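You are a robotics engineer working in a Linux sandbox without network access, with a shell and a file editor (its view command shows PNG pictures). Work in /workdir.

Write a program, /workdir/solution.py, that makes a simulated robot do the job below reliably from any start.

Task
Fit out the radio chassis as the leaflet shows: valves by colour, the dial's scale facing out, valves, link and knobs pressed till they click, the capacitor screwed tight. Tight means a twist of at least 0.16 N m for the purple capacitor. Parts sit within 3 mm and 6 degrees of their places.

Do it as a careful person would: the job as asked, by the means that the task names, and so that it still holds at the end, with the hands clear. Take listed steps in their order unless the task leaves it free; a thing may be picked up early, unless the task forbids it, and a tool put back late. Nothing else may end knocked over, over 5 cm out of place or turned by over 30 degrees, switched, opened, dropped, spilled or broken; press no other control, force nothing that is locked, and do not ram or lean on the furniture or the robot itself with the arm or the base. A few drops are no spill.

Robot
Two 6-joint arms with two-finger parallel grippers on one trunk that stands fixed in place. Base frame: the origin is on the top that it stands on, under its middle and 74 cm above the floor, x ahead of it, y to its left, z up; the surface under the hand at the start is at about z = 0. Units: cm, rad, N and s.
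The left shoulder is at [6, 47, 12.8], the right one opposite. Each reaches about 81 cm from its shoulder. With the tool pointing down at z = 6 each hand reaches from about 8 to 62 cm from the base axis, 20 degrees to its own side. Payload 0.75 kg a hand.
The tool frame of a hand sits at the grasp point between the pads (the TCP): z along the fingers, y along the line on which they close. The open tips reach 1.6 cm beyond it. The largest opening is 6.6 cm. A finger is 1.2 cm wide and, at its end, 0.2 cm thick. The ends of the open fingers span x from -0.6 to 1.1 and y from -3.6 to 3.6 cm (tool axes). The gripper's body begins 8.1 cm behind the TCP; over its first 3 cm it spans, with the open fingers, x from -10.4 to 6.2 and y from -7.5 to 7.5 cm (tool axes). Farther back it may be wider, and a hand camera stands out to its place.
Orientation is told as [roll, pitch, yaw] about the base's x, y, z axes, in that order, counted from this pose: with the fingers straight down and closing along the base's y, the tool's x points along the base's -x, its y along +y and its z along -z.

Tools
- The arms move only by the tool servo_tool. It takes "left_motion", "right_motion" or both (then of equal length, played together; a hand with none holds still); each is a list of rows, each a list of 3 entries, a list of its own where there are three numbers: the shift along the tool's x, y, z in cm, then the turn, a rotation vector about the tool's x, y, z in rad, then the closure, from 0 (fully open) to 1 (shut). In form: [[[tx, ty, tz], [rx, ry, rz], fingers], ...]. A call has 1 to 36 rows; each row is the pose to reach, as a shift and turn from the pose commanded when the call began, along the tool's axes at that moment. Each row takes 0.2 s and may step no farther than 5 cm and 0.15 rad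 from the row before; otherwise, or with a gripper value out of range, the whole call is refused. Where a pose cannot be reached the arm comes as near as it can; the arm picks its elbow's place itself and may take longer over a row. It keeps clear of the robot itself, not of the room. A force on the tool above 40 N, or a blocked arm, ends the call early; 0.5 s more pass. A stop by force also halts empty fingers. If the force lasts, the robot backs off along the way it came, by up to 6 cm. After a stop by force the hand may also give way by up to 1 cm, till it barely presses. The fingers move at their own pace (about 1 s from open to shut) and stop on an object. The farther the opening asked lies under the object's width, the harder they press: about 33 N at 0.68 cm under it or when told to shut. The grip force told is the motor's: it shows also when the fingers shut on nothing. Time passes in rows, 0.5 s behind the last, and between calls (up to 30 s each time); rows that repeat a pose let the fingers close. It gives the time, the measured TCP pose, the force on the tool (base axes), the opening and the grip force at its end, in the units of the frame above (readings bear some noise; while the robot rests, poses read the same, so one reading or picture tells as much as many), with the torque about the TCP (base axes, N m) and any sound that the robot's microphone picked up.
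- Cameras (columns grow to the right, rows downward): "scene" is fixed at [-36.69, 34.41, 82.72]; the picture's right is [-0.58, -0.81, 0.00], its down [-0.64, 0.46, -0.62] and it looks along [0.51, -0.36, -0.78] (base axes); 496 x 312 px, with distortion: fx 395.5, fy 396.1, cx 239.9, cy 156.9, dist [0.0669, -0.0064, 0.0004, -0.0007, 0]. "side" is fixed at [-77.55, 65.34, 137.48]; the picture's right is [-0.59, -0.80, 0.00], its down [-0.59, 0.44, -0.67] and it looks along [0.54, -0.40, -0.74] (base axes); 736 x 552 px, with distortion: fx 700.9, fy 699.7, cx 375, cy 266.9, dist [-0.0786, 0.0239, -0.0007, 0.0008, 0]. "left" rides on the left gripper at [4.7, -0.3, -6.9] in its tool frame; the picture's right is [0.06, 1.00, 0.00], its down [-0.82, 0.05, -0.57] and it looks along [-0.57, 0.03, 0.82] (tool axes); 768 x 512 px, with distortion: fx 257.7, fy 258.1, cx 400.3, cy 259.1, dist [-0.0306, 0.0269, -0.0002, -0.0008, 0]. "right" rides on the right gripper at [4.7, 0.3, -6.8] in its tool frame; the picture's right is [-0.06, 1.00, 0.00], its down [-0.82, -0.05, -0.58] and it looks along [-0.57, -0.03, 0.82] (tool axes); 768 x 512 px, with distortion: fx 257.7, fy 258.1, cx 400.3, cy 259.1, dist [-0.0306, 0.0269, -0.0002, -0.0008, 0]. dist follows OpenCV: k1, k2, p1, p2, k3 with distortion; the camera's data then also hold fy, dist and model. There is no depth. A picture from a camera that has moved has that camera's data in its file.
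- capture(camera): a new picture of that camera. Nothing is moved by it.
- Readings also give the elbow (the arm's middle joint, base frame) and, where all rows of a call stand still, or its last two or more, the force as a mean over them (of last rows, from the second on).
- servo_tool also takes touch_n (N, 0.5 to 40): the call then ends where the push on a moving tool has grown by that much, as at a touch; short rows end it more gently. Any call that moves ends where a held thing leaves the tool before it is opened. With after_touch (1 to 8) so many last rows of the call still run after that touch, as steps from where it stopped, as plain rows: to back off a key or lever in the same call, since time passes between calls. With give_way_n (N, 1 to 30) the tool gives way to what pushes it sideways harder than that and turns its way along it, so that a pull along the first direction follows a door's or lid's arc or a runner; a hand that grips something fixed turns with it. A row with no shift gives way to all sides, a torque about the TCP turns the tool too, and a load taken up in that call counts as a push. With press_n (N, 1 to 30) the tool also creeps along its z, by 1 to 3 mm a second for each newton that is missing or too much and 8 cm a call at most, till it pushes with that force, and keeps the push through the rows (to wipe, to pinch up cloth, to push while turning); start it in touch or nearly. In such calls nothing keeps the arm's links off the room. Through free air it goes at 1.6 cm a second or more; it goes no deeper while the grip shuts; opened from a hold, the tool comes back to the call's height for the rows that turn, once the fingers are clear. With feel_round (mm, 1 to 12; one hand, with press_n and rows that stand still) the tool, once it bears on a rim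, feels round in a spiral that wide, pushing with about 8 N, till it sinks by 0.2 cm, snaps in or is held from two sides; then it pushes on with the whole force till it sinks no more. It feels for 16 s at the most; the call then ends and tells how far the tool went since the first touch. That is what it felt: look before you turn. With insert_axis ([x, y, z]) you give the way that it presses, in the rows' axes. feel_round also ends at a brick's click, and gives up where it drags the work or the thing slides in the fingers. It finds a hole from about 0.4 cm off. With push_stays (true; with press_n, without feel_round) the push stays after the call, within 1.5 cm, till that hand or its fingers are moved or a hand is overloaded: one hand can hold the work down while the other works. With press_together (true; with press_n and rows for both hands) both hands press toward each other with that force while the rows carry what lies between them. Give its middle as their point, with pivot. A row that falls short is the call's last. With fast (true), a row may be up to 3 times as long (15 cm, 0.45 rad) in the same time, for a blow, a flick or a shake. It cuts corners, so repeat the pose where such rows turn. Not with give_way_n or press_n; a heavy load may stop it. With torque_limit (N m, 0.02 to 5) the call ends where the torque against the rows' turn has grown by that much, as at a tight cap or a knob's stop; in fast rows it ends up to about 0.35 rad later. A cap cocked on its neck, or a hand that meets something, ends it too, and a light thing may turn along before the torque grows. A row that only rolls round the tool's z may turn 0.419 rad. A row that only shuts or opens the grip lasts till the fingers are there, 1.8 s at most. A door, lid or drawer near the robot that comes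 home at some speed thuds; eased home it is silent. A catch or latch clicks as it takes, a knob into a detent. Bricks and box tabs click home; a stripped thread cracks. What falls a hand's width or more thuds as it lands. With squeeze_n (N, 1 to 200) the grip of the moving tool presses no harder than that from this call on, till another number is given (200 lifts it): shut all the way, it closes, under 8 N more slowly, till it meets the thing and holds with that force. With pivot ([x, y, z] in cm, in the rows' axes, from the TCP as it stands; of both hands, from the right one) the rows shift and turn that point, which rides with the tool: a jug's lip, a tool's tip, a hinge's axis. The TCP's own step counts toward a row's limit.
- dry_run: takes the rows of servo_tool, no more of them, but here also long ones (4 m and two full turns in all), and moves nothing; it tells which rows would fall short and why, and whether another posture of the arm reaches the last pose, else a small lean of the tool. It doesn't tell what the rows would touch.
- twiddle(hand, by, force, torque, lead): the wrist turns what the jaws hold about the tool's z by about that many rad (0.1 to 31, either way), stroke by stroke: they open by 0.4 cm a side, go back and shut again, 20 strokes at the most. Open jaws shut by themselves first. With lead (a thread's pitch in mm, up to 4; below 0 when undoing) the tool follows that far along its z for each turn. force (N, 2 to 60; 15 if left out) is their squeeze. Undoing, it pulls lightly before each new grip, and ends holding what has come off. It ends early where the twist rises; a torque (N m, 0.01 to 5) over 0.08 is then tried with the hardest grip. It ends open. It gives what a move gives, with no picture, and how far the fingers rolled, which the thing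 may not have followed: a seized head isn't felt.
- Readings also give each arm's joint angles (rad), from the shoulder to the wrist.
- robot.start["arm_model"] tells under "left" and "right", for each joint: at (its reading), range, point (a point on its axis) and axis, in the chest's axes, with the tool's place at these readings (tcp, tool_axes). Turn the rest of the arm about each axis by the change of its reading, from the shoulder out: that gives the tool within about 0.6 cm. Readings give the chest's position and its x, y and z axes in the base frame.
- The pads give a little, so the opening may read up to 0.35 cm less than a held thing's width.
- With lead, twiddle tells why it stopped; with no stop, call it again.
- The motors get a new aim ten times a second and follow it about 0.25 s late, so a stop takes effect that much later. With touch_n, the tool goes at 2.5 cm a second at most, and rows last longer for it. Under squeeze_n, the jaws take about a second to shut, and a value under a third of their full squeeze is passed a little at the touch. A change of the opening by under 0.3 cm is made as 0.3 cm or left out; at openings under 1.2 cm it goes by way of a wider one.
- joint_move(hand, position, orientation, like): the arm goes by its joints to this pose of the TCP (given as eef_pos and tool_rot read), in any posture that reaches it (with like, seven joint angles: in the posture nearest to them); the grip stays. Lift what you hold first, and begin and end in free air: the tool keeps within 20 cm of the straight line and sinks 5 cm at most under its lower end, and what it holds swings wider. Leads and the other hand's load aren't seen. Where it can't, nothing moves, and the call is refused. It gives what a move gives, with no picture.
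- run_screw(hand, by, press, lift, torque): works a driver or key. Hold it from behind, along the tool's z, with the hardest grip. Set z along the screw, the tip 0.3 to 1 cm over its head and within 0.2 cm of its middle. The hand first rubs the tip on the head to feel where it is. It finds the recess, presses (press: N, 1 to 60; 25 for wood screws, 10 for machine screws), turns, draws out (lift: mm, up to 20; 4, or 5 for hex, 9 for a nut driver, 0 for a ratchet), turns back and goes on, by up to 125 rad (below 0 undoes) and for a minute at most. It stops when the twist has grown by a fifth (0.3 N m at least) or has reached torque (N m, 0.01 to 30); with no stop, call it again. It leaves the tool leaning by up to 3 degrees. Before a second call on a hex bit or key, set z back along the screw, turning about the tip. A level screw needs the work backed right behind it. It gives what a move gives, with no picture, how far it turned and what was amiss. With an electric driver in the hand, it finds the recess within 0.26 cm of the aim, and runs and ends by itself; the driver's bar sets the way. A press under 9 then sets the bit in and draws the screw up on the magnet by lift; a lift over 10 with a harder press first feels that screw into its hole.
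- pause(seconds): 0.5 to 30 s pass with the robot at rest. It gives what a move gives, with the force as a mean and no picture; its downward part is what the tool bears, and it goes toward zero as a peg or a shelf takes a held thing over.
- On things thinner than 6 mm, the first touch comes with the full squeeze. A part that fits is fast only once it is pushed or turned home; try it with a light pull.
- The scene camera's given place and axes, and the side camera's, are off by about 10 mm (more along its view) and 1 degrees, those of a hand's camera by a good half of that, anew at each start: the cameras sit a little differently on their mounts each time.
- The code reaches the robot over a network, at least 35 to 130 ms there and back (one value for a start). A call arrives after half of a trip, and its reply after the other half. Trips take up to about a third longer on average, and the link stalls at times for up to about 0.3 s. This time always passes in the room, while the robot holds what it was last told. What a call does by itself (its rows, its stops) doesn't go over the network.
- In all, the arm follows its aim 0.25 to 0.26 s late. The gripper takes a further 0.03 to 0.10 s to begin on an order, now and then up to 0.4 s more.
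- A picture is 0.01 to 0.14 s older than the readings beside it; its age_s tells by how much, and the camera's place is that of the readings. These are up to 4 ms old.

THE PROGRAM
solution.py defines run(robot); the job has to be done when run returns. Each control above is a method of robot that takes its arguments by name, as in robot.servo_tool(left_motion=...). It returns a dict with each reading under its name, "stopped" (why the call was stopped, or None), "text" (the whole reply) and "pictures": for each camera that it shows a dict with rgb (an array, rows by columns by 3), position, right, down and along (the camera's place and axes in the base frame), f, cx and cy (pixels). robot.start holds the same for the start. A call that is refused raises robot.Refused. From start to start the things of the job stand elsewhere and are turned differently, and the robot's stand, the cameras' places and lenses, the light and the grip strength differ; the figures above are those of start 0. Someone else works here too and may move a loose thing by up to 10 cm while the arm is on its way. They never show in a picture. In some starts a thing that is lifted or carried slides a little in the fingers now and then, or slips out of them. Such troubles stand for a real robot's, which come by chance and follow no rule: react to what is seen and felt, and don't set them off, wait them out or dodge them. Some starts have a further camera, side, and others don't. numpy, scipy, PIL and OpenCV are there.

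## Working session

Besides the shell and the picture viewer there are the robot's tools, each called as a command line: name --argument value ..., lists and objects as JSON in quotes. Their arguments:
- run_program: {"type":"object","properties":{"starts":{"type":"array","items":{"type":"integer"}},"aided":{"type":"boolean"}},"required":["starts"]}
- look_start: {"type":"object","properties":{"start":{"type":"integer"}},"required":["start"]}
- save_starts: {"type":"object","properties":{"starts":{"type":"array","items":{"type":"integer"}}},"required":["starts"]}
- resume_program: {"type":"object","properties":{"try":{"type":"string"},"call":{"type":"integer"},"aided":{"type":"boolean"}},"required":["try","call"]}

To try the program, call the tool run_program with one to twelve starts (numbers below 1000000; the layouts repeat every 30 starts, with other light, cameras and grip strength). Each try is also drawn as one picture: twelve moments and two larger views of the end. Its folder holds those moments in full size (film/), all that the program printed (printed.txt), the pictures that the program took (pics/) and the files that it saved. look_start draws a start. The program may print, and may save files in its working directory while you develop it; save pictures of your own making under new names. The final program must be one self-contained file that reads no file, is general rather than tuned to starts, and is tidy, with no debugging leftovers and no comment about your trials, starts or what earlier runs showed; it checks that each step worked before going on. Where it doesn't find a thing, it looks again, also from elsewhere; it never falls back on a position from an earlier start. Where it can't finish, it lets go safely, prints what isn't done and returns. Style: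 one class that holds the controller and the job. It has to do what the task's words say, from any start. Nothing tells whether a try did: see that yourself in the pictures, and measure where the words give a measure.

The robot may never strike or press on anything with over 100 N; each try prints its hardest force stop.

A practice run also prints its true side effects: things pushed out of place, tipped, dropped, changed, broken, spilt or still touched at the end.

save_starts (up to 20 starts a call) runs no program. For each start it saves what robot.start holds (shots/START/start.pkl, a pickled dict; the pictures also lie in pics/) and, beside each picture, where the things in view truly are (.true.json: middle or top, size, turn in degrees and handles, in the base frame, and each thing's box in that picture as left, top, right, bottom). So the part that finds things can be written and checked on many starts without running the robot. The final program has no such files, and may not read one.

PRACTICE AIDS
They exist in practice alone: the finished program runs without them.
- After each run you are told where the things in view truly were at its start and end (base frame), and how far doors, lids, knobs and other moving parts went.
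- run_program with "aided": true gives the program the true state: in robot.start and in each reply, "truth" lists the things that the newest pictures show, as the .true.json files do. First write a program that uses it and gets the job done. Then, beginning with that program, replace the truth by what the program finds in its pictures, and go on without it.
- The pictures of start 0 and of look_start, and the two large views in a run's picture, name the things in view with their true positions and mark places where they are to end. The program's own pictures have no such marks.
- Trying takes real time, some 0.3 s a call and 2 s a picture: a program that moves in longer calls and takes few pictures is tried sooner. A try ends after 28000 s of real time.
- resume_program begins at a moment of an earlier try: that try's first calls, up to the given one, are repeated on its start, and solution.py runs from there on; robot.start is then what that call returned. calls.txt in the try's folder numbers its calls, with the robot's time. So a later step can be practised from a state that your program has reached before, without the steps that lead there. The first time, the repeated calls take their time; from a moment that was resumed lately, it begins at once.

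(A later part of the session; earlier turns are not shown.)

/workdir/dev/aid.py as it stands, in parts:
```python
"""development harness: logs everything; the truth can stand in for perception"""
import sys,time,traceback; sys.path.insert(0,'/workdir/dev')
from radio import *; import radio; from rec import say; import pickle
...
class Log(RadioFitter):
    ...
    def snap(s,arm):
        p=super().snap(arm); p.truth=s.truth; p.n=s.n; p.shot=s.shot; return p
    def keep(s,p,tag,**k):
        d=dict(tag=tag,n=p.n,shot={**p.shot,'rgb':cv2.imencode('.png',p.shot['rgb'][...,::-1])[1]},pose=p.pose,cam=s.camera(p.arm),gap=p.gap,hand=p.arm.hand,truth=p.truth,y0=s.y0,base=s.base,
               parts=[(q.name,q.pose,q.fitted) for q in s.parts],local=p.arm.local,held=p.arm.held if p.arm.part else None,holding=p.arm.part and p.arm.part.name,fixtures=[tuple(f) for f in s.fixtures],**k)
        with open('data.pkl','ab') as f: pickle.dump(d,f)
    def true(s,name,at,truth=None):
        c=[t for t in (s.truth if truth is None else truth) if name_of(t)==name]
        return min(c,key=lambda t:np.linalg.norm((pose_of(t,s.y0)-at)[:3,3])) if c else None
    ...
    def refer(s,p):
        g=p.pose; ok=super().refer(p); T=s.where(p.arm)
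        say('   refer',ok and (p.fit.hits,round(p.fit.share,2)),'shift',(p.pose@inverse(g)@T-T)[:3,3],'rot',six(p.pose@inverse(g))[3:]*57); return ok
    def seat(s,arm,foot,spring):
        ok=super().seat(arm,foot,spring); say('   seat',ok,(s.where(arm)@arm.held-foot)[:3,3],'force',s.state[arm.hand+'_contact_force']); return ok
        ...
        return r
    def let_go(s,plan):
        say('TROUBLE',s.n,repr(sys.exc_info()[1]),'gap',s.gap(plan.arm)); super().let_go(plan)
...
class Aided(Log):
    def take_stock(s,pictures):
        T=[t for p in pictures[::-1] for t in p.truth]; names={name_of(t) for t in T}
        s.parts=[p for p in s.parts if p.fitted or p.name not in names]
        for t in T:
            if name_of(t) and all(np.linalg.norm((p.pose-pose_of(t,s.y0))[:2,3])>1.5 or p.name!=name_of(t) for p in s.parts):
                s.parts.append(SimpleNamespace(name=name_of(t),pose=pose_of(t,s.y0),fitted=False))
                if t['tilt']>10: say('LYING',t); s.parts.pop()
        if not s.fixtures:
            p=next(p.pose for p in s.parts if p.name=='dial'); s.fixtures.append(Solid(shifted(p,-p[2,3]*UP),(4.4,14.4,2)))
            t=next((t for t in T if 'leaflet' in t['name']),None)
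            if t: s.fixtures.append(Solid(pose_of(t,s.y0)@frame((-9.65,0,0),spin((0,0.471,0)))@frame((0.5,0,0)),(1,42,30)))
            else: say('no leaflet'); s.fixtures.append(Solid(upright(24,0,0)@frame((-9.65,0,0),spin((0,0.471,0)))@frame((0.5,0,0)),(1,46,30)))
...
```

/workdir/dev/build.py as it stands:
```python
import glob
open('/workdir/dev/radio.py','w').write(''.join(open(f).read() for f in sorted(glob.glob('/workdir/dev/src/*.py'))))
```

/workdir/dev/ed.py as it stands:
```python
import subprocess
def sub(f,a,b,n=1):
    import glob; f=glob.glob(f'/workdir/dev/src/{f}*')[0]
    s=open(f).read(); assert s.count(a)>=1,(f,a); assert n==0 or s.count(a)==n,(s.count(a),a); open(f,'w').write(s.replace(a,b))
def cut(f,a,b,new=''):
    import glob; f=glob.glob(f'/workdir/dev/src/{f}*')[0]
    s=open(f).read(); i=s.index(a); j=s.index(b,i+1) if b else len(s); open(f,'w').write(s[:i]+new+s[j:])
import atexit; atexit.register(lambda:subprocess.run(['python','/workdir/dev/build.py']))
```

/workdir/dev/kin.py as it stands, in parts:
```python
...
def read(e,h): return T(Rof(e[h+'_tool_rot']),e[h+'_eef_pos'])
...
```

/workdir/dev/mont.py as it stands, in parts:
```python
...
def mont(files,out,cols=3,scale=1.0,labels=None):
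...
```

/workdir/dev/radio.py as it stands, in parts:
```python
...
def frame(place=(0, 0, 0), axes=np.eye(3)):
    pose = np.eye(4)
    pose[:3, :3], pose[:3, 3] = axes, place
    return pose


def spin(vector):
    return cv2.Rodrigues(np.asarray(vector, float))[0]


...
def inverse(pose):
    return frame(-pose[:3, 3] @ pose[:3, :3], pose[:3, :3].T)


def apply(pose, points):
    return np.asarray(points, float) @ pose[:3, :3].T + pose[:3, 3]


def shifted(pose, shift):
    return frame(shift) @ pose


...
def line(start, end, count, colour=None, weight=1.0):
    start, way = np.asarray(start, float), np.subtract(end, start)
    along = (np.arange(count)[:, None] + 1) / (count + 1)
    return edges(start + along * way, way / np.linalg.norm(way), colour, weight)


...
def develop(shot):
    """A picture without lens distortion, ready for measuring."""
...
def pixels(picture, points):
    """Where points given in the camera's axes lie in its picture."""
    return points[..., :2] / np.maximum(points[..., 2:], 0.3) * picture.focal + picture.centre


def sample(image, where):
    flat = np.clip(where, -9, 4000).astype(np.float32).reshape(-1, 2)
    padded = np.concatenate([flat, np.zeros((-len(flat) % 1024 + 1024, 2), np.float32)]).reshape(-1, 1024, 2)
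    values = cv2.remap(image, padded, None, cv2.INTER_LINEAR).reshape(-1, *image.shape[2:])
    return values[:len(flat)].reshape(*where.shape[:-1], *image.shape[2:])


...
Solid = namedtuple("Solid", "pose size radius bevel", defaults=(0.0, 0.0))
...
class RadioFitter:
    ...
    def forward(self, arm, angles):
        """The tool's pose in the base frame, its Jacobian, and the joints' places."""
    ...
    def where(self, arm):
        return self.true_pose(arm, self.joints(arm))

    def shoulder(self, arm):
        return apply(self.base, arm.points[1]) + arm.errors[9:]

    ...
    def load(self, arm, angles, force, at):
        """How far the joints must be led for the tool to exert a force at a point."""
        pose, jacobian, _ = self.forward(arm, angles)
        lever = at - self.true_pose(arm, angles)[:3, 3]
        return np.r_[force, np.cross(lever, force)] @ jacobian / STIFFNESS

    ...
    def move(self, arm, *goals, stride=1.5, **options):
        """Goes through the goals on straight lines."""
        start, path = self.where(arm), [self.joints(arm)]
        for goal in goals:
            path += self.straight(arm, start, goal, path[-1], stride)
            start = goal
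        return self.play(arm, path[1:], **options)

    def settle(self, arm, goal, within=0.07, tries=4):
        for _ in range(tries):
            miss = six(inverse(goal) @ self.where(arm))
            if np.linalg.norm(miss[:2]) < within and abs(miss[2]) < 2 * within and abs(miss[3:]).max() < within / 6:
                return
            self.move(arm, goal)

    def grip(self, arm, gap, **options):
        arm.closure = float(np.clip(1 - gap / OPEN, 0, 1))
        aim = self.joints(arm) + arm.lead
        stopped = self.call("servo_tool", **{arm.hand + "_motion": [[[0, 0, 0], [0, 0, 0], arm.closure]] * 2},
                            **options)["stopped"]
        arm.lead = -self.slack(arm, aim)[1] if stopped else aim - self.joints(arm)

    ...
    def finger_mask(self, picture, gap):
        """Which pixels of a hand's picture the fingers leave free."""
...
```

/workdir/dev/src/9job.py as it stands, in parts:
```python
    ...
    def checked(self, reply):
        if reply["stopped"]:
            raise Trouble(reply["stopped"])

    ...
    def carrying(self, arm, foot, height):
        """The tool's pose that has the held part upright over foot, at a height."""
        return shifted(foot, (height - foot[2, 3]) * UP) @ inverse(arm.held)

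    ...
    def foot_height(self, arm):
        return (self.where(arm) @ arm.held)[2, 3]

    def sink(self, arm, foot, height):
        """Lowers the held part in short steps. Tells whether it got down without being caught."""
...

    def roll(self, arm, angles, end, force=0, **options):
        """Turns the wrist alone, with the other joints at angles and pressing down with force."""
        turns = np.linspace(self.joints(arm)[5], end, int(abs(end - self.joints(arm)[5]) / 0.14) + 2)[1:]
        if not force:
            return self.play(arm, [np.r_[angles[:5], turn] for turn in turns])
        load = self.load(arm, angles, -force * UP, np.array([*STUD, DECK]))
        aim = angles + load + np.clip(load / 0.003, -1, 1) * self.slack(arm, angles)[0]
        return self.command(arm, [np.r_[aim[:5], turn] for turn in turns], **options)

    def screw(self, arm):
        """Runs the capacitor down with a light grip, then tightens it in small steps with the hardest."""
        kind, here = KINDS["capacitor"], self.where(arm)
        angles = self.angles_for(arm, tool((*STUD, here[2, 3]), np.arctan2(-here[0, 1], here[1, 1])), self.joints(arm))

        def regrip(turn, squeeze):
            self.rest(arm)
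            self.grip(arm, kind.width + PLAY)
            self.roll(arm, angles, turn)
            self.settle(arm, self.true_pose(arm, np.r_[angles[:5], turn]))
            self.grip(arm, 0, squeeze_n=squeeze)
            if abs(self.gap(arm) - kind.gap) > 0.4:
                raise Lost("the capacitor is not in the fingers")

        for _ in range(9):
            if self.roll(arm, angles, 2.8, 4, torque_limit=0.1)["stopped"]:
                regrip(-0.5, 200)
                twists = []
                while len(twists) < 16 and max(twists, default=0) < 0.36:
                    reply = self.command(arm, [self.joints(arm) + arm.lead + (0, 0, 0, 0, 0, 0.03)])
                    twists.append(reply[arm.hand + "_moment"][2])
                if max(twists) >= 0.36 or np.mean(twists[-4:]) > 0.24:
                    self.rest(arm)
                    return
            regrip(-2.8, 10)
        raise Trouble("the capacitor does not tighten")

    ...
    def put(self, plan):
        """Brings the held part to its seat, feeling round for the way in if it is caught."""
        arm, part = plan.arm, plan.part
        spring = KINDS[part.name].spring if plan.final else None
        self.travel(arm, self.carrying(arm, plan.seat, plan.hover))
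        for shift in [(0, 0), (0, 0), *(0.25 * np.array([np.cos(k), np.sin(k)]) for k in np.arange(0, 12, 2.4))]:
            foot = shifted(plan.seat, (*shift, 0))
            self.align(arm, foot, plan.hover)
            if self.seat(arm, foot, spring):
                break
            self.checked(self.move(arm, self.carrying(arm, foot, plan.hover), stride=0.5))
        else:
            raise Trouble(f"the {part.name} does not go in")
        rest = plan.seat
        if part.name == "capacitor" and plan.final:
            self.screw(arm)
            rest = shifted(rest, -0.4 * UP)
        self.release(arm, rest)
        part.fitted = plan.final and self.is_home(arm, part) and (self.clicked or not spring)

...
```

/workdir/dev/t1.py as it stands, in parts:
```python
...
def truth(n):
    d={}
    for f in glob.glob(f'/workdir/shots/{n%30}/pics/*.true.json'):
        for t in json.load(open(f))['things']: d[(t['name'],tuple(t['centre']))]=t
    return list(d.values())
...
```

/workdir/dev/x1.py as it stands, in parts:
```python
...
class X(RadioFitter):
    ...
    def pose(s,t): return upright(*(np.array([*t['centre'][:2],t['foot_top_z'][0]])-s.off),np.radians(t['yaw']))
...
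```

```bash
cd /workdir; cut -c1-170 runs/014_start2/say.txt | head -175
```

```text
no leaflet
PLAN can relay right lean -0.00 yaw 7/-0 cost 2.9 from [  6.7 -28.1   0. ] call 43 t 84 cpu 1.5/7
   held lifted true-est in tool [ 0.08  0.06 -0.  ] tilt 0 gap 2.98 true [  6.6 -28.2   5.2]
   refer (66, np.float64(0.57)) shift [ 0.01 -0.09  0.01] rot [-0.05 -0.16  0.  ]
   held over true-est in tool [ 0.05  0.   -0.07] tilt 0 gap 2.98 true [-3.5  2.9  7.4]
   refer (65, np.float64(0.56)) shift [-0.    0.05  0.01] rot [ 0.02 -0.04  0.02]
   held over true-est in tool [ 0.02 -0.08  0.05] tilt 0 gap 2.98 true [-3.3  2.9  7. ]
   refer (67, np.float64(0.56)) shift [ 0.01 -0.04 -0.03] rot [ 0.09 -0.04 -0.05]
   held over true-est in tool [0.1 0.1 0. ] tilt 0 gap 2.98 true [-3.4  3.2  7. ]
      press 4 [-0.03 -0.04 -0.05] [-0.4, -2.5, 12.6]
   seat True [-0.03 -0.04 -0.05] force [-0.4, -2.5, 12.6]
PLAN can left lean -0.00 yaw -0/-90 cost 0.8 from [-3.3  3.1  4.2] call 75 t 122 cpu 0.3/7
   held lifted true-est in tool [-0.09  0.14  0.01] tilt 0 gap 2.98 true [-3.1  3.3  9.3]
   refer (110, np.float64(0.84)) shift [ 0.03 -0.08  0.06] rot [ 0.06  0.36 -0.02]
   held over true-est in tool [ 0.05 -0.07  0.23] tilt 1 gap 2.98 true [ 6.5 12.7  9.6]
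   refer (114, np.float64(0.84)) shift [ 0.05  0.04 -0.06] rot [-0.03  0.2  -0.01]
   held over true-est in tool [ 0.01 -0.07 -0.2 ] tilt 0 gap 2.98 true [ 6.8 13.   9.9]
      press 4 [-0.11  0.11  0.01] [0.5, -0.5, 9.3]
   seat True [-0.11  0.11  0.01] force [0.5, -0.5, 9.3]
   refer (149, np.float64(0.78)) shift [ 0.04 -0.   -0.  ] rot [ 0.    0.1  -0.03]
   HOME can [-0.1  0.1  0. ] yaw -180.0 tilt 0
PLAN can relay right lean -0.00 yaw 110/180 cost 2.9 from [ 10.6 -20.3   0. ] call 103 t 162 cpu 0.9/9
   held lifted true-est in tool [ 0.1  -0.    0.04] tilt 0 gap 2.98 true [ 10.5 -20.3   5. ]
   refer (134, np.float64(0.64)) shift [-0.18 -0.14 -0.07] rot [-0.03  0.09 -0.09]
   held over true-est in tool [0.16 0.01 0.  ] tilt 0 gap 2.98 true [-3.5  2.8  7.2]
   refer (139, np.float64(0.66)) shift [-0.02  0.01 -0.  ] rot [ 0.   -0.03  0.03]
   held over true-est in tool [ 0.03 -0.05 -0.16] tilt 0 gap 2.98 true [-3.2  3.2  7.1]
      press 4 [0.02 0.05 0.05] [-0.9, -2.3, 7.5]
   seat True [0.02 0.05 0.05] force [-0.9, -2.3, 7.5]
PLAN can left lean -0.00 yaw -0/-90 cost 0.8 from [-3.3  3.1  4.2] call 138 t 212 cpu 0.3/9
   held lifted true-est in tool [0.07 0.08 0.01] tilt 0 gap 2.98 true [-3.2  3.   9.5]
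   refer (76, np.float64(0.8)) shift [ 0.01 -0.15 -0.  ] rot [ 0.35  0.2  -0.06]
   held over true-est in tool [ 0.2  -0.08  0.1 ] tilt 0 gap 2.98 true [6.8 6.5 9.6]
      press 4 [-0.04  0.11  0.22] [1.3, -3.6, 1.8]
   seat True [-0.04  0.11  0.22] force [1.3, -3.6, 1.8]
   refer (155, np.float64(0.87)) shift [ 0.06 -0.03  0.06] rot [ 0.12  0.04 -0.06]
   HOME can [0. 0. 0.] yaw -90.0 tilt 0
PLAN capacitor right lean -0.00 yaw 26/75 cost 0.6 from [  5.1 -37.5   0. ] call 166 t 252 cpu 0.1/10
   MOVED capacitor False [  5.1 -37.5   0. ] [  7.2 -27.9   0. ]
TROUBLE 169 Lost('moved') gap 4.48
LOOK capacitor 1 Lost('moved')
PLAN capacitor right lean -0.00 yaw 51/75 cost 0.6 from [  7.2 -27.9   0. ] call 179 t 266 cpu 0.1/10
   held lifted true-est in tool [ 0.01  0.05 -0.08] tilt 0 gap 3.07 true [  7.  -28.    5.1]
   refer (102, np.float64(0.91)) shift [-0.03  0.04  0.06] rot [0.36 0.24 0.03]
   held over true-est in tool [ 0.22 -0.01 -0.06] tilt 1 gap 3.07 true [6.6 0.6 7.1]
   refer (95, np.float64(0.93)) shift [ 0.   -0.01 -0.  ] rot [0.12 0.01 0.01]
   held over true-est in tool [-0.09 -0.02 -0.05] tilt 0 gap 3.07 true [6.9 0.6 6.6]
   refer (96, np.float64(0.93)) shift [ 0.01 -0.01  0.03] rot [ 0.09 -0.06 -0.  ]
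   held over true-est in tool [-0.03  0.05  0.01] tilt 1 gap 3.07 true [6.7 0.3 6.4]
      press 4 [-0.04  0.   -0.  ] [-2.0, -3.6, 4.0]
   seat True [-0.04  0.   -0.  ] force [-2.0, -3.6, 4.0]
   STOP 238 stopped in row 16 (right hand): the torque grew by the amount asked; the commanded pose is now the measured one
   twists [0.02, 0.04, 0.07, -0.01, 0.03, 0.0, -0.11, -0.15, -0.02, 0.03, 0.02, 0.03, 0.02, 0.23, 0.25, 0.24, 0.25, 0.32, 0.33, 0.32, 0.36, 0.12]
   refer (124, np.float64(0.89)) shift [-0.05  0.09  0.01] rot [-0.13  0.08  0.05]
   HOME capacitor [0. 0. 0.] yaw -58.0 tilt 0
PLAN link left lean 0.28 yaw 37/-75 cost 3.6 from [ 1.5 27.2  0.9] call 261 t 410 cpu 0.3/11
   held lifted true-est in tool [ 0.03  0.13 -0.01] tilt 0 gap 2.34 true [ 1.5 27.2  6. ]
   refer (75, np.float64(0.65)) shift [ 0.04  0.08 -0.01] rot [-0.6   0.24 -0.01]
   held over true-est in tool [-0.02 -0.07 -0.1 ] tilt 1 gap 2.34 true [ 6.5 -5.5  6.7]
   refer (76, np.float64(0.66)) shift [0.02 0.03 0.01] rot [-0.21 -0.04  0.05]
   held over true-est in tool [-0.06 -0.02 -0.04] tilt 0 gap 2.34 true [ 6.8 -5.5  6.4]
      press 8 [-0.01  0.06  0.09] [1.9, -4.8, 9.1]
   HEARD 285 snap
      press 13 [ 0.02 -0.01 -0.01] [1.6, -4.9, 18.5]
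      press 4 [ 0.02 -0.02 -0.01] [2.4, -4.1, 12.5]
   seat True [ 0.02 -0.02 -0.01] force [2.4, -4.1, 12.5]
   refer (81, np.float64(0.69)) shift [ 0.02 -0.   -0.02] rot [-0.07  0.06 -0.02]
   HOME link [0. 0. 0.] yaw 149.0 tilt 0
PLAN white left lean 0.46 yaw 97/-60 cost 7.3 from [ 8.6 32.4  0.9] call 292 t 446 cpu 0.3/12
   held lifted true-est in tool [0.02 0.12 0.12] tilt 1 gap 2.72 true [ 8.5 32.2  9.8]
   refer (43, np.float64(0.63)) shift [ 0.08  0.01 -0.1 ] rot [-0.07 -0.09 -0.12]
   held over true-est in tool [ 0.07 -0.04 -0.07] tilt 2 gap 2.72 true [  0.3 -12.4   6.5]
      press 8 [-0.    0.1   0.41] [2.1, -7.3, 9.4]
      press 13 [0.01 0.12 0.23] [1.5, -3.7, 17.3]
   HEARD 316 snap
      press 17 [-0.    0.13 -0.1 ] [0.6, -3.6, 23.6]
      press 4 [-0.02  0.12 -0.1 ] [1.2, -1.5, 9.4]
   seat True [-0.02  0.12 -0.1 ] force [1.2, -1.5, 9.4]
   refer (43, np.float64(0.75)) shift [-0.01 -0.03 -0.04] rot [-0.02  0.04 -0.19]
   HOME white [-0.   0.1 -0.1] yaw 105.0 tilt 2
PLAN blue left lean 0.28 yaw -23/-75 cost 1.1 from [ 7.7 26.2  0.9] call 322 t 493 cpu 0.5/13
   held lifted true-est in tool [-0.04  0.03 -0.05] tilt 1 gap 2.62 true [ 7.5 26.1  8.8]
   refer (87, np.float64(0.81)) shift [ 0.03 -0.03 -0.06] rot [ 0.12  0.03 -0.01]
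   held over true-est in tool [-0.08  0.02 -0.22] tilt 1 gap 2.62 true [ 0.2 -6.3  6.7]
   refer (84, np.float64(0.77)) shift [ 0.04 -0.   -0.03] rot [ 0.15  0.03 -0.02]
   held over true-est in tool [-0.02 -0.07 -0.06] tilt 1 gap 2.62 true [ 0.4 -6.2  6.4]
      press 8 [0.03 0.04 0.49] [0.6, -0.2, 9.5]
      press 13 [0.04 0.07 0.39] [1.7, -4.3, 17.6]
   HEARD 347 snap
      press 17 [ 0.01  0.12 -0.02] [1.2, -0.6, 19.0]
      press 4 [-0.01  0.11 -0.03] [-0.2, 4.3, 8.8]
   seat True [-0.01  0.11 -0.03] force [-0.2, 4.3, 8.8]
   refer (104, np.float64(0.91)) shift [-0.02  0.    0.05] rot [-0.08  0.03  0.03]
   HOME blue [-0.   0.1 -0.1] yaw -151.0 tilt 2
PLAN green left lean 0.15 yaw -53/-45 cost 1.0 from [ 3.4 39.4  0.9] call 353 t 529 cpu 0.6/14
   held lifted true-est in tool [ 0.06 -0.17  0.11] tilt 1 gap 2.59 true [ 3.3 39.5  7.2]
   refer (57, np.float64(0.54)) shift [0.02 0.02 0.02] rot [0.03 0.03 0.13]
   held over true-est in tool [ 0.05  0.05 -0.04] tilt 1 gap 2.59 true [ 0.5 -0.1  6.4]
      press 8 [-0.03  0.11  0.46] [0.5, -1.9, 10.9]
      press 13 [-0.03  0.13  0.34] [0.2, -1.8, 16.7]
   HEARD 375 snap
      press 17 [-0.02  0.12 -0.03] [0.3, -2.5, 20.3]
      press 4 [-0.02  0.11 -0.03] [-0.1, 0.2, 12.2]
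   seat True [-0.02  0.11 -0.03] force [-0.1, 0.2, 12.2]
   refer (90, np.float64(0.64)) shift [-0.01  0.01 -0.01] rot [-0.13 -0.11 -0.06]
   HOME green [-0.1  0.  -0.1] yaw -91.0 tilt 1
PLAN yellow left lean -0.00 yaw -23/-135 cost 0.2 from [ 9.5 38.5  0.9] call 381 t 564 cpu 0.7/15
   held lifted true-est in tool [-0.08 -0.14 -0.07] tilt 1 gap 2.69 true [ 9.6 38.5  9.1]
   refer (68, np.float64(0.89)) shift [-0.   -0.12 -0.07] rot [0.57 0.34 0.03]
   held over true-est in tool [-0.07 -0.15 -0.22] tilt 2 gap 2.69 true [0.4 6.2 6.8]
      press 8 [-0.05  0.01  0.33] [0.6, -1.2, 11.6]
   HEARD 398 snap
      press 13 [-0.02 -0.02 -0.2 ] [0.6, -3.2, 16.0]
      press 4 [-0.02 -0.03 -0.21] [-1.4, 0.9, 17.2]
   seat True [-0.02 -0.03 -0.21] force [-1.4, 0.9, 17.2]
   refer (89, np.float64(0.72)) shift [-0. -0.  0.] rot [ 0.06  0.16 -0.01]
   HOME yellow [-0.   0.  -0.1] yaw 149.0 tilt 0
PLAN red left lean -0.00 yaw -38/-90 cost 0.1 from [ 2.4 33.3  0.9] call 404 t 597 cpu 0.5/16
   held lifted true-est in tool [-0.03 -0.01  0.11] tilt 0 gap 2.59 true [ 2.3 33.3  7.4]
   refer (30, np.float64(1.0)) shift [-0.02 -0.01 -0.04] rot [-0.01  0.02  0.01]
   held over true-est in tool [ 0.04 -0.06  0.04] tilt 0 gap 2.59 true [ 0.6 12.5  6.3]
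   refer (29, np.float64(1.0)) shift [0.   0.   0.02] rot [-0.01 -0.01  0.  ]
   held over true-est in tool [-0.09  0.   -0.07] tilt 0 gap 2.59 true [ 0.4 12.3  6.5]
      press 8 [-0.02  0.13  0.49] [0.9, -2.2, 8.3]
      press 13 [-0.    0.12  0.36] [0.4, -3.3, 16.1]
   HEARD 432 snap
      press 17 [-0.03  0.11 -0.02] [1.5, -3.0, 16.5]
      press 4 [-0.04  0.11 -0.02] [0.5, 0.5, 10.0]
   seat True [-0.04  0.11 -0.02] force [0.5, 0.5, 10.0]
   refer (61, np.float64(0.73)) shift [-0.02 -0.02 -0.01] rot [ 0.05  0.02 -0.08]
   HOME red [-0.   0.1 -0.1] yaw -150.0 tilt 2
PLAN shield left lean -0.00 yaw -79/-120 cost 1.3 from [-8.8 20.5  0. ] call 438 t 636 cpu 0.6/18
   held lifted true-est in tool [ 0.06 -0.09  0.02] tilt 0 gap 3.68 true [-8.8 20.7  5.1]
   refer (73, np.float64(0.91)) shift [-0.08 -0.03 -0.03] rot [-0.07  0.09  0.01]
   held over true-est in tool [ 0.05 -0.02 -0.04] tilt 1 gap 3.68 true [ 0.5 -0.2 12.9]
   refer (71, np.float64(0.91)) shift [-0.    0.02 -0.06] rot [-0.05 -0.    0.02]
   held over true-est in tool [-0.01  0.06 -0.15] tilt 0 gap 3.68 true [ 0.5  0.1 12.5]
      press 4 [0.07 0.01 0.03] [0.3, -2.4, 12.0]
   seat True [0.07 0.01 0.03] force [0.3, -2.4, 12.0]
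   refer (77, np.float64(0.78)) shift [ 0.07 -0.   -0.02] rot [0.04 0.08 0.07]
   HOME shield [-0.  0.  0.] yaw -150.0 tilt 0
PLAN dial right lean 0.20 yaw 90/90 cost 1.7 from [  0.1 -27.    0.6] call 474 t 681 cpu 0.2/19
   held lifted true-est in tool [-0.07 -0.01 -0.03] tilt 0 gap 0.29 true [  0.2 -27.1   5.6]
   refer (31, np.float64(0.52)) shift [-0.08 -0.01 -0.04] rot [-0.01  0.06 -0.03]
   held over true-est in tool [-0.04 -0.05 -0.04] tilt 1 gap 0.29 true [-6.7  7.7  7.3]
   refer (26, np.float64(0.45)) shift [-0.02 -0.    0.01] rot [-0.04  0.02  0.07]
   held over true-est in tool [ 0.08 -0.01 -0.04] tilt 0 gap 0.29 true [-6.6  7.8  7.7]
   seat False [0.03 0.4  2.14] force [0.1, -1.3, 9.8]
   refer (30, np.float64(0.51)) shift [-0.05 -0.02  0.09] rot [-0.02 -0.04  0.02]
   held over true-est in tool [0.03 0.01 0.3 ] tilt 2 gap 0.29 true [-6.6  8.2  7.6]
   refer (26, np.float64(0.46)) shift [-0.01 -0.04  0.05] rot [ 0.01  0.03 -0.02]
   held over true-est in tool [-0.03 -0.1  -0.01] tilt 2 gap 0.29 true [-6.4  8.   7.9]
   refer False shift [ 0. -0.  0.] rot [0. 0. 0.]
   held lifted true-est in tool [-0.03  0.05  0.04] tilt 2 gap 0.29 true [-6.7  8.   7.6]
   seat False [-0.02  0.24  1.47] force [-0.2, -1.2, 8.8]
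   refer (27, np.float64(0.47)) shift [ 0.01  0.   -0.01] rot [ 0.08  0.07 -0.1 ]
   held over true-est in tool [ 0.05 -0.02  0.47] tilt 8 gap 0.29 true [-6.6  8.1  7.4]
   refer (26, np.float64(0.45)) shift [-0.01 -0.02  0.04] rot [ 0.05  0.05 -0.03]
   held over true-est in tool [-0.05  0.05  0.01] tilt 7 gap 0.29 true [-6.4  8.   7.9]
      press 4 [-0.25  0.01  0.54] [0.3, -3.8, 6.0]
   seat False [-0.25  0.01  0.54] force [0.3, -3.8, 6.0]
   refer (33, np.float64(0.52)) shift [-0.02 -0.01  0.03] rot [ 0.08  0.09 -0.02]
   held over true-est in tool [ 0.02 -0.03  0.56] tilt 13 gap 0.29 true [-6.4  8.3  7.5]
   refer (33, np.float64(0.52)) shift [ 0.02 -0.01  0.02] rot [ 0.09  0.01 -0.05]
   held over true-est in tool [0.08 0.1  0.06] tilt 13 gap 0.29 true [-6.9  8.2  7.9]
      press 4 [ 0.07 -0.15 -0.04] [0.3, 2.4, 6.6]
   seat True [ 0.07 -0.15 -0.04] force [0.3, 2.4, 6.6]
   refer (25, np.float64(0.42)) shift [ 0.05  0.08 -0.18] rot [0.02 0.09 0.06]
   HOME dial [0.  0.1 0. ] yaw -90.0 tilt 13
TROUBLE 547 Trouble('the dial is not home') gap 1.79
LOOK dial 1 Trouble('the dial is not home')
LYING {'name': 'tuning dial plate', 'centre': [12.4, 8.1, 8.2], 'size': [12.0, 0.4, 5.5], 'yaw': -90.0, 'tilt': 13, 'foot_top_z': [4.2, 12.2]}
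LYING {'name': 'tuning dial plate', 'centre': [12.4, 8.1, 8.2], 'size': [12.0, 0.4, 5.5], 'yaw': -90.0, 'tilt': 13, 'foot_top_z': [4.2, 12.2]}
LYING {'name': 'tuning dial plate', 'centre': [12.4, 8.1, 8.2], 'size': [12.0, 0.4, 5.5], 'yaw': -90.0, 'tilt': 13, 'foot_top_z': [4.2, 12.2]}
LYING {'name': 'tuning dial plate', 'centre': [12.4, 8.1, 8.2], 'size': [12.0, 0.4, 5.5], 'yaw': -90.0, 'tilt': 13, 'foot_top_z': [4.2, 12.2]}
```

```bash
cd /workdir; grep -v "press\|refer" runs/014_start3/say.txt | cut -c1-170 | head -90
```

```text
no leaflet
PLAN can relay right lean -0.00 yaw 79/-0 cost 2.5 from [  7.1 -28.3   0. ] call 41 t 83 cpu 1.3/7
   held lifted true-est in tool [-0.03  0.09 -0.04] tilt 0 gap 2.97 true [  7.  -28.2   5. ]
   held over true-est in tool [-0.04 -0.01 -0.21] tilt 0 gap 2.97 true [-3.3 -9.3  7.3]
   seat True [-0.03 -0.12  0.03] force [-0.1, -1.4, 4.5]
PLAN can left lean -0.00 yaw -0/-90 cost 0.8 from [-3.3 -9.3  4.2] call 65 t 119 cpu 0.3/8
   held lifted true-est in tool [-0.07 -0.01 -0.15] tilt 0 gap 2.97 true [-3.3 -9.4  9.3]
   held over true-est in tool [-0.   -0.14  0.18] tilt 1 gap 2.97 true [ 6.8 13.   9.7]
   seat True [-0.07  0.09  0.04] force [2.2, -2.4, 2.6]
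   HOME can [0. 0. 0.] yaw 90.0 tilt 0
PLAN can relay right lean -0.00 yaw 113/-0 cost 2.6 from [  8.4 -20.4   0. ] call 91 t 158 cpu 0.7/9
   held lifted true-est in tool [-0.    0.01  0.01] tilt 1 gap 2.97 true [  8.5 -20.4   5. ]
   held over true-est in tool [ 0.05 -0.04 -0.02] tilt 1 gap 2.97 true [-3.5 -9.4  7.1]
   held over true-est in tool [ 0.04 -0.02 -0.13] tilt 0 gap 2.97 true [-3.3 -9.3  7.1]
   seat True [-0.09 -0.07  0.05] force [-0.8, -2.3, 8.8]
PLAN can left lean -0.00 yaw -0/-90 cost 0.8 from [-3.3 -9.3  4.2] call 119 t 198 cpu 0.2/9
   held lifted true-est in tool [-0.01  0.07 -0.02] tilt 0 gap 2.97 true [-3.4 -9.2  9.5]
   held over true-est in tool [-0.04 -0.05  0.22] tilt 1 gap 2.97 true [6.8 6.6 9.7]
   seat True [-0.03  0.04  0.01] force [1.8, -3.1, 3.1]
   HOME can [0. 0. 0.] yaw 90.0 tilt 0
PLAN capacitor relay right lean -0.00 yaw 29/105 cost 1.6 from [ 18.4 -36.7   0. ] call 143 t 236 cpu 0.4/10
   held lifted true-est in tool [0.   0.08 0.02] tilt 0 gap 3.08 true [ 18.4 -36.5   5.1]
   held over true-est in tool [ 0.05 -0.07  0.01] tilt 1 gap 3.08 true [-3.2 -9.3  7.1]
   seat True [-0.04 -0.14 -0.12] force [-0.8, -1.4, 3.1]
PLAN capacitor left lean -0.00 yaw -60/-60 cost 0.0 from [-3.3 -9.3  4.2] call 167 t 272 cpu 0.1/10
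   held lifted true-est in tool [0.02 0.04 0.01] tilt 0 gap 3.06 true [-3.3 -9.4  9.4]
   held over true-est in tool [-0.01 -0.07  0.11] tilt 0 gap 3.06 true [6.8 0.5 6.6]
   seat True [-0.04 -0.02 -0.  ] force [-0.1, -1.2, 5.5]
   STOP 187 stopped in row 3 (left hand): the torque grew by the amount asked; the commanded pose is now the measured one
TROUBLE 301 Trouble('the capacitor does not tighten') gap 3.1
LOOK capacitor 1 Trouble('the capacitor does not tighten')
PLAN capacitor left lean -0.00 yaw -61/-60 cost 0.0 from [6.8 0.5 6.6] call 319 t 576 cpu 0.2/12
   MOVED capacitor False [6.8 0.5 6.6] [-3.3 -9.7  4.2]
TROUBLE 322 Lost('moved') gap 4.6
LOOK capacitor 2 Lost('moved')
PLAN capacitor left lean -0.00 yaw -65/-60 cost 0.0 from [-3.3 -9.7  4.2] call 334 t 601 cpu 0.2/13
   held lifted true-est in tool [ 0.04  0.01 -0.11] tilt 1 gap 3.06 true [-3.3 -9.7  9.4]
   held over true-est in tool [-0.02 -0.06  0.08] tilt 1 gap 3.06 true [6.9 0.5 6.6]
   seat True [-0.01 -0.02 -0.03] force [1.3, -4.1, 7.2]
   STOP 351 stopped in row 3 (left hand): the torque grew by the amount asked; the commanded pose is now the measured one
   STOP 379 stopped in row 3 (left hand): the torque grew by the amount asked; the commanded pose is now the measured one
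   STOP 408 stopped in row 6 (left hand): the torque grew by the amount asked; the commanded pose is now the measured one
   STOP 436 stopped in row 3 (left hand): the torque grew by the amount asked; the commanded pose is now the measured one
TROUBLE 517 Trouble('the capacitor does not tighten') gap 3.17
LOOK capacitor 3 Trouble('the capacitor does not tighten')
PLAN capacitor left lean -0.00 yaw -61/-60 cost 0.0 from [6.9 0.5 6.6] call 535 t 922 cpu 0.2/15
   MOVED capacitor False [6.9 0.5 6.6] [-3.2 -9.5  4.2]
TROUBLE 538 Lost('moved') gap 4.55
LOOK capacitor 4 Lost('moved')
PLAN capacitor left lean -0.00 yaw -57/-60 cost 0.0 from [-3.2 -9.5  4.2] call 550 t 948 cpu 0.2/15
   held lifted true-est in tool [ 0.11 -0.02 -0.12] tilt 0 gap 3.06 true [-3.3 -9.4  9.4]
   held over true-est in tool [ 0.04 -0.06  0.11] tilt 1 gap 3.06 true [6.7 0.4 6.4]
   seat True [-0.04  0.06 -0.12] force [2.0, -0.4, 2.8]
   STOP 570 stopped in row 3 (left hand): the torque grew by the amount asked; the commanded pose is now the measured one
   STOP 598 stopped in row 3 (left hand): the torque grew by the amount asked; the commanded pose is now the measured one
TROUBLE 705 Trouble('the capacitor does not tighten') gap 3.12
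LOOK capacitor 5 Trouble('the capacitor does not tighten')
PLAN capacitor left lean -0.00 yaw -60/-60 cost 0.0 from [6.7 0.4 6.4] call 724 t 1260 cpu 0.3/17
   MOVED capacitor False [6.7 0.4 6.4] [-3.  -9.6  4.2]
TROUBLE 727 Lost('moved') gap 4.62
LOOK capacitor 6 Lost('moved')
END t 1285.5 calls 737 cpu 17.737969223 fitted 2
```

```bash
cd /workdir/dev; cat > dat.py <<'E'
import sys,glob,pickle; sys.path.insert(0,'/workdir/dev')
from radio import *; import radio; from aid import name_of,pose_of,yaw_of,wrap; from mont import mont
np.set_printoptions(suppress=True,precision=2,linewidth=200)
def raw(run):
    with open(glob.glob(f'/workdir/runs/{run}*')[0]+'/data.pkl','rb') as f:
        while True:
            try: yield pickle.load(f)
            except EOFError: return
class F(RadioFitter):
    def __init__(s): pass
    def camera(s,arm): return arm.cam
def pic(d,run=''):
    p=develop({**d['shot'],'rgb':cv2.imdecode(d['shot']['rgb'],1)[...,::-1]}); vars(p).update({k:v for k,v in d.items() if k!='shot'})
    p.run=run; p.whole=p.clear; p.arm=SimpleNamespace(cam=d['cam'],hand=d['hand'],sightings=[]); p.clear=F().finger_mask(p,p.gap); p.angles=None; return p
def data(runs,want=lambda d:True):
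    for run in sorted(r.split('/')[-1] for g in runs.split(',') for r in glob.glob(f'/workdir/runs/{g}*')):
        try:
            for d in raw(run+'/'[:0]):
                if want(d): yield pic(d,run)
        except FileNotFoundError: pass
def show(p,X,half=70,k=2.5,rows=None,pose=None,gam=.8,text=None,col=(0,255,0)):
    u=pixels(p,apply(inverse(p.pose),X)); M=np.array([[-k,0,k*(half+u[0])],[0,-k,k*(half+u[1])]])
    o=cv2.warpAffine(p.rgb,M,(int(2*half*k),)*2,flags=cv2.INTER_CUBIC); o=np.ascontiguousarray((255*(np.clip(o,0,255)/255)**gam).astype(np.uint8)[...,::-1])
    if rows is not None:
        for q in pixels(p,apply(inverse(p.pose)@(np.eye(4) if pose is None else pose),rows[:,:3])):
            x,y=(M@[*q,1]).round().astype(int)
            if 0<=x<o.shape[1]-1 and 0<=y<o.shape[0]-1: o[y:y+(1+(k>1.6)),x:x+(1+(k>1.6))]=col
    if text: cv2.putText(o,text,(3,13),0,0.45,(0,255,255),1)
    return o
E
sed -i "s#glob.glob(f'/workdir/runs/{run}\*')\[0\]+'/data.pkl'#f'/workdir/runs/{run}/data.pkl'#" dat.py
python - <<'E'
from dat import *
c=[]
for p in data('014',lambda d:d['tag'] in('over','home','close','low')):
    for y in(2,14):
        X=np.array([-6.6,y,5.6]); q=apply(inverse(p.pose),X); u=pixels(p,q)
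        if q[2]>0 and all(sample(p.clear,u[None]+o)[0] for o in((0,0),(15,0),(-15,0),(0,15),(0,-15))) and (p.holding!='dial'): c.append((q[2],y,p,X))
c.sort(key=lambda e:e[0]); ims=[]; seen=[]
for d,y,p,X in c:
    e=p.pose[:3,3]-X
    if all(np.linalg.norm(e-o)>3.5 or yy!=y for o,yy in seen):
        seen.append((e,y)); rows=np.vstack([line((-6.6,y,4.2-.4),(-6.6,y,7.4),8),line((-6.6,y-1.5,7),(-6.6,y+1.5,7),5)])
        ims.append(show(p,X,37,4,rows,text=f'y{y} eye {e.round()}'))
ims=ims[:10]
for p in list(data('014_start2',lambda d:d.get('name')=='dial' and d['tag'] in('over','home')))[::2][:5]: ims.append(show(p,np.array([-6.6,8,7]),185,.8))
mont(ims,'../v/a.png',5)
E
```

```text
(no output)
```

View /workdir/v/a.png

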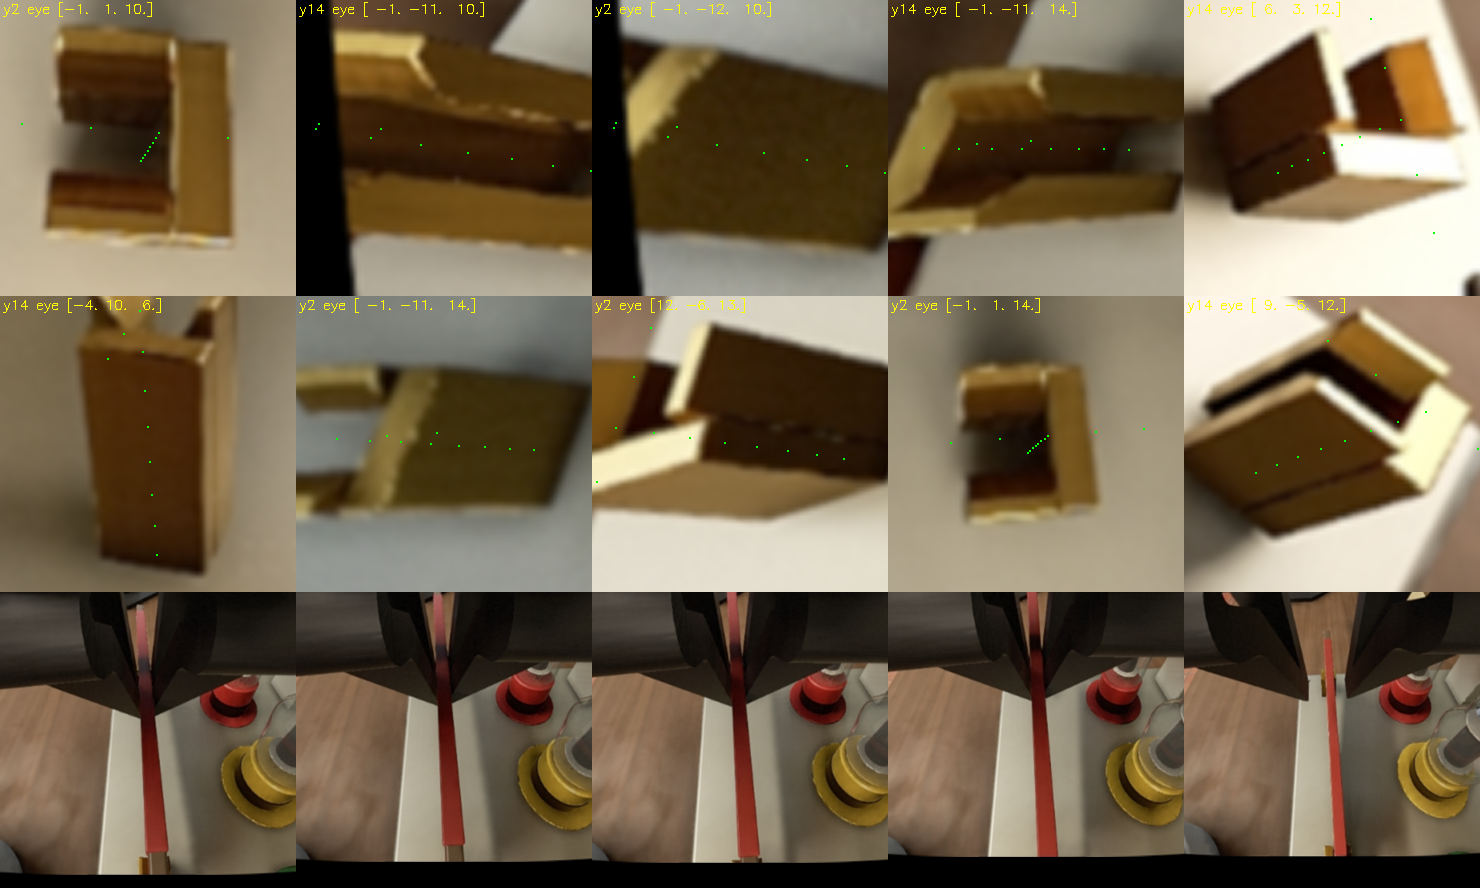

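```bash
cd /workdir/dev; python - <<'E'
from ed import *
sub('9','''    def roll(self, arm, angles, end, force=0, **options):
        """Turns the wrist alone, with the other joints at angles and pressing down with force."""
''','''    def slot_in(self, arm, foot):
        """Lets the dial's near end into its post first and draws it up to that post's back, then levels it."""
        near = np.sign(self.shoulder(arm)[1] - foot[1, 3])
        loose, snug = (foot @ frame((0, near * shift, 0), spin((-0.1 * near, 0, 0))) for shift in (-0.35, 0.15))
        self.settle(arm, self.carrying(arm, loose, 8.2))
        if not self.sink(arm, loose, 6.6):
            return False
        self.settle(arm, self.carrying(arm, snug, 6.6), 0.1, 2)
        self.checked(self.move(arm, self.carrying(arm, shifted(foot, (0, 0.12 * near, 0)), 5.9), stride=0.2, free=False))
        return self.foot_height(arm) < 6.25

    def roll(self, arm, angles, end, force=0, **options):
        """Turns the wrist alone, with the other joints at angles and pressing down with force."""
''')
sub('9','''            if self.seat(arm, foot, spring):''','''            if (part.name != "dial" or self.slot_in(arm, foot)) and self.seat(arm, foot, spring):''')
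sub('9','''
        def regrip(''','''        clockwise = -np.sign(self.forward(arm, angles)[1][5, 5])

        def regrip(''')
sub('9','self.roll(arm, angles, 2.8, 4,','self.roll(arm, angles, 2.8 * clockwise, 4,')
sub('9','regrip(-0.5, 200)','regrip(-0.5 * clockwise, 200)')
sub('9','regrip(-2.8, 10)','regrip(-2.8 * clockwise, 10)')
sub('9','0, 0.03)])','0, 0.03 * clockwise)])')
sub('9','''        for _ in range(9):
            if self.roll''','''        self.grip(arm, 0, squeeze_n=10)
        for _ in range(9):
            if self.roll''')
sub('9','''        self.grip(arm, 0, squeeze_n=10)
''','')
s=open('aid.py').read()
s=s.replace('''    def let_go(''','''    def sink(s,arm,foot,h):
        ok=super().sink(arm,foot,h); say('      sink',ok,'to',round(h,2),'off',(s.where(arm)@arm.held-foot)[:2,3],'z',round(s.foot_height(arm),2)); return ok
    def slot_in(s,arm,foot):
        ok=super().slot_in(arm,foot); p=s.snap(arm); t=s.true('dial',foot); s.keep(p,'slot',name='dial',guess=s.where(arm)@arm.held)
        say('      slot',ok,(s.where(arm)@arm.held-foot)[:3,3],t and (t['centre'],t['foot_top_z'],t['tilt'])); return ok
    def fit(s,name,place):
        for a in s.arms.values(): a.picture.shot=None
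        if s.skip: s.skip-=1; return
        A={h:{k:v for k,v in vars(a).items() if k not in('picture','sightings')} for h,a in s.arms.items()}
        with open('state.pkl','ab') as f: pickle.dump((s.n,s.step,dict(arms=A,base=s.base,parts=s.parts,fixtures=[tuple(x) for x in s.fixtures])),f)
        say('STEP',s.step,name,'call',s.n); s.step+=1
        if s.step<=s.last: super().fit(name,place)
    skip=step=0; last=99; resume=None
    def get_ready(s):
        if not s.resume: return super().get_ready()
        with open(f'/workdir/runs/{s.resume[0]}/state.pkl','rb') as f:
            while True:
                n,step,d=pickle.load(f)
                if n>=s.resume[1]: break
        s.n=n; s.skip=s.step=step; s.base=d['base']; s.parts=d['parts']; s.fixtures=[Solid(*x) for x in d['fixtures']]
        for h,a in d['arms'].items(): s.arms[h]=SimpleNamespace(**a,sightings=[]); s.snap(s.arms[h])
    def new_arm(s,hand): return None if s.resume else super().new_arm(hand)
    def let_go(''',1)
s=s.replace('''            if t: s.fixtures.append(Solid(pose_of''','''            if not t:
                import os,t1; t=next((t for t in t1.truth(int(os.getcwd().split('start')[-1])) if 'leaflet' in t['name']),None)
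            if t: s.fixtures.append(Solid(pose_of''')
s=s.replace("(p.fit.hits,round(p.fit.share,2))","f'{p.fit.hits} {p.fit.share:.2f}'")
open('aid.py','w').write(s)
E
python -c "import aid"
```

```text
(no output)
```

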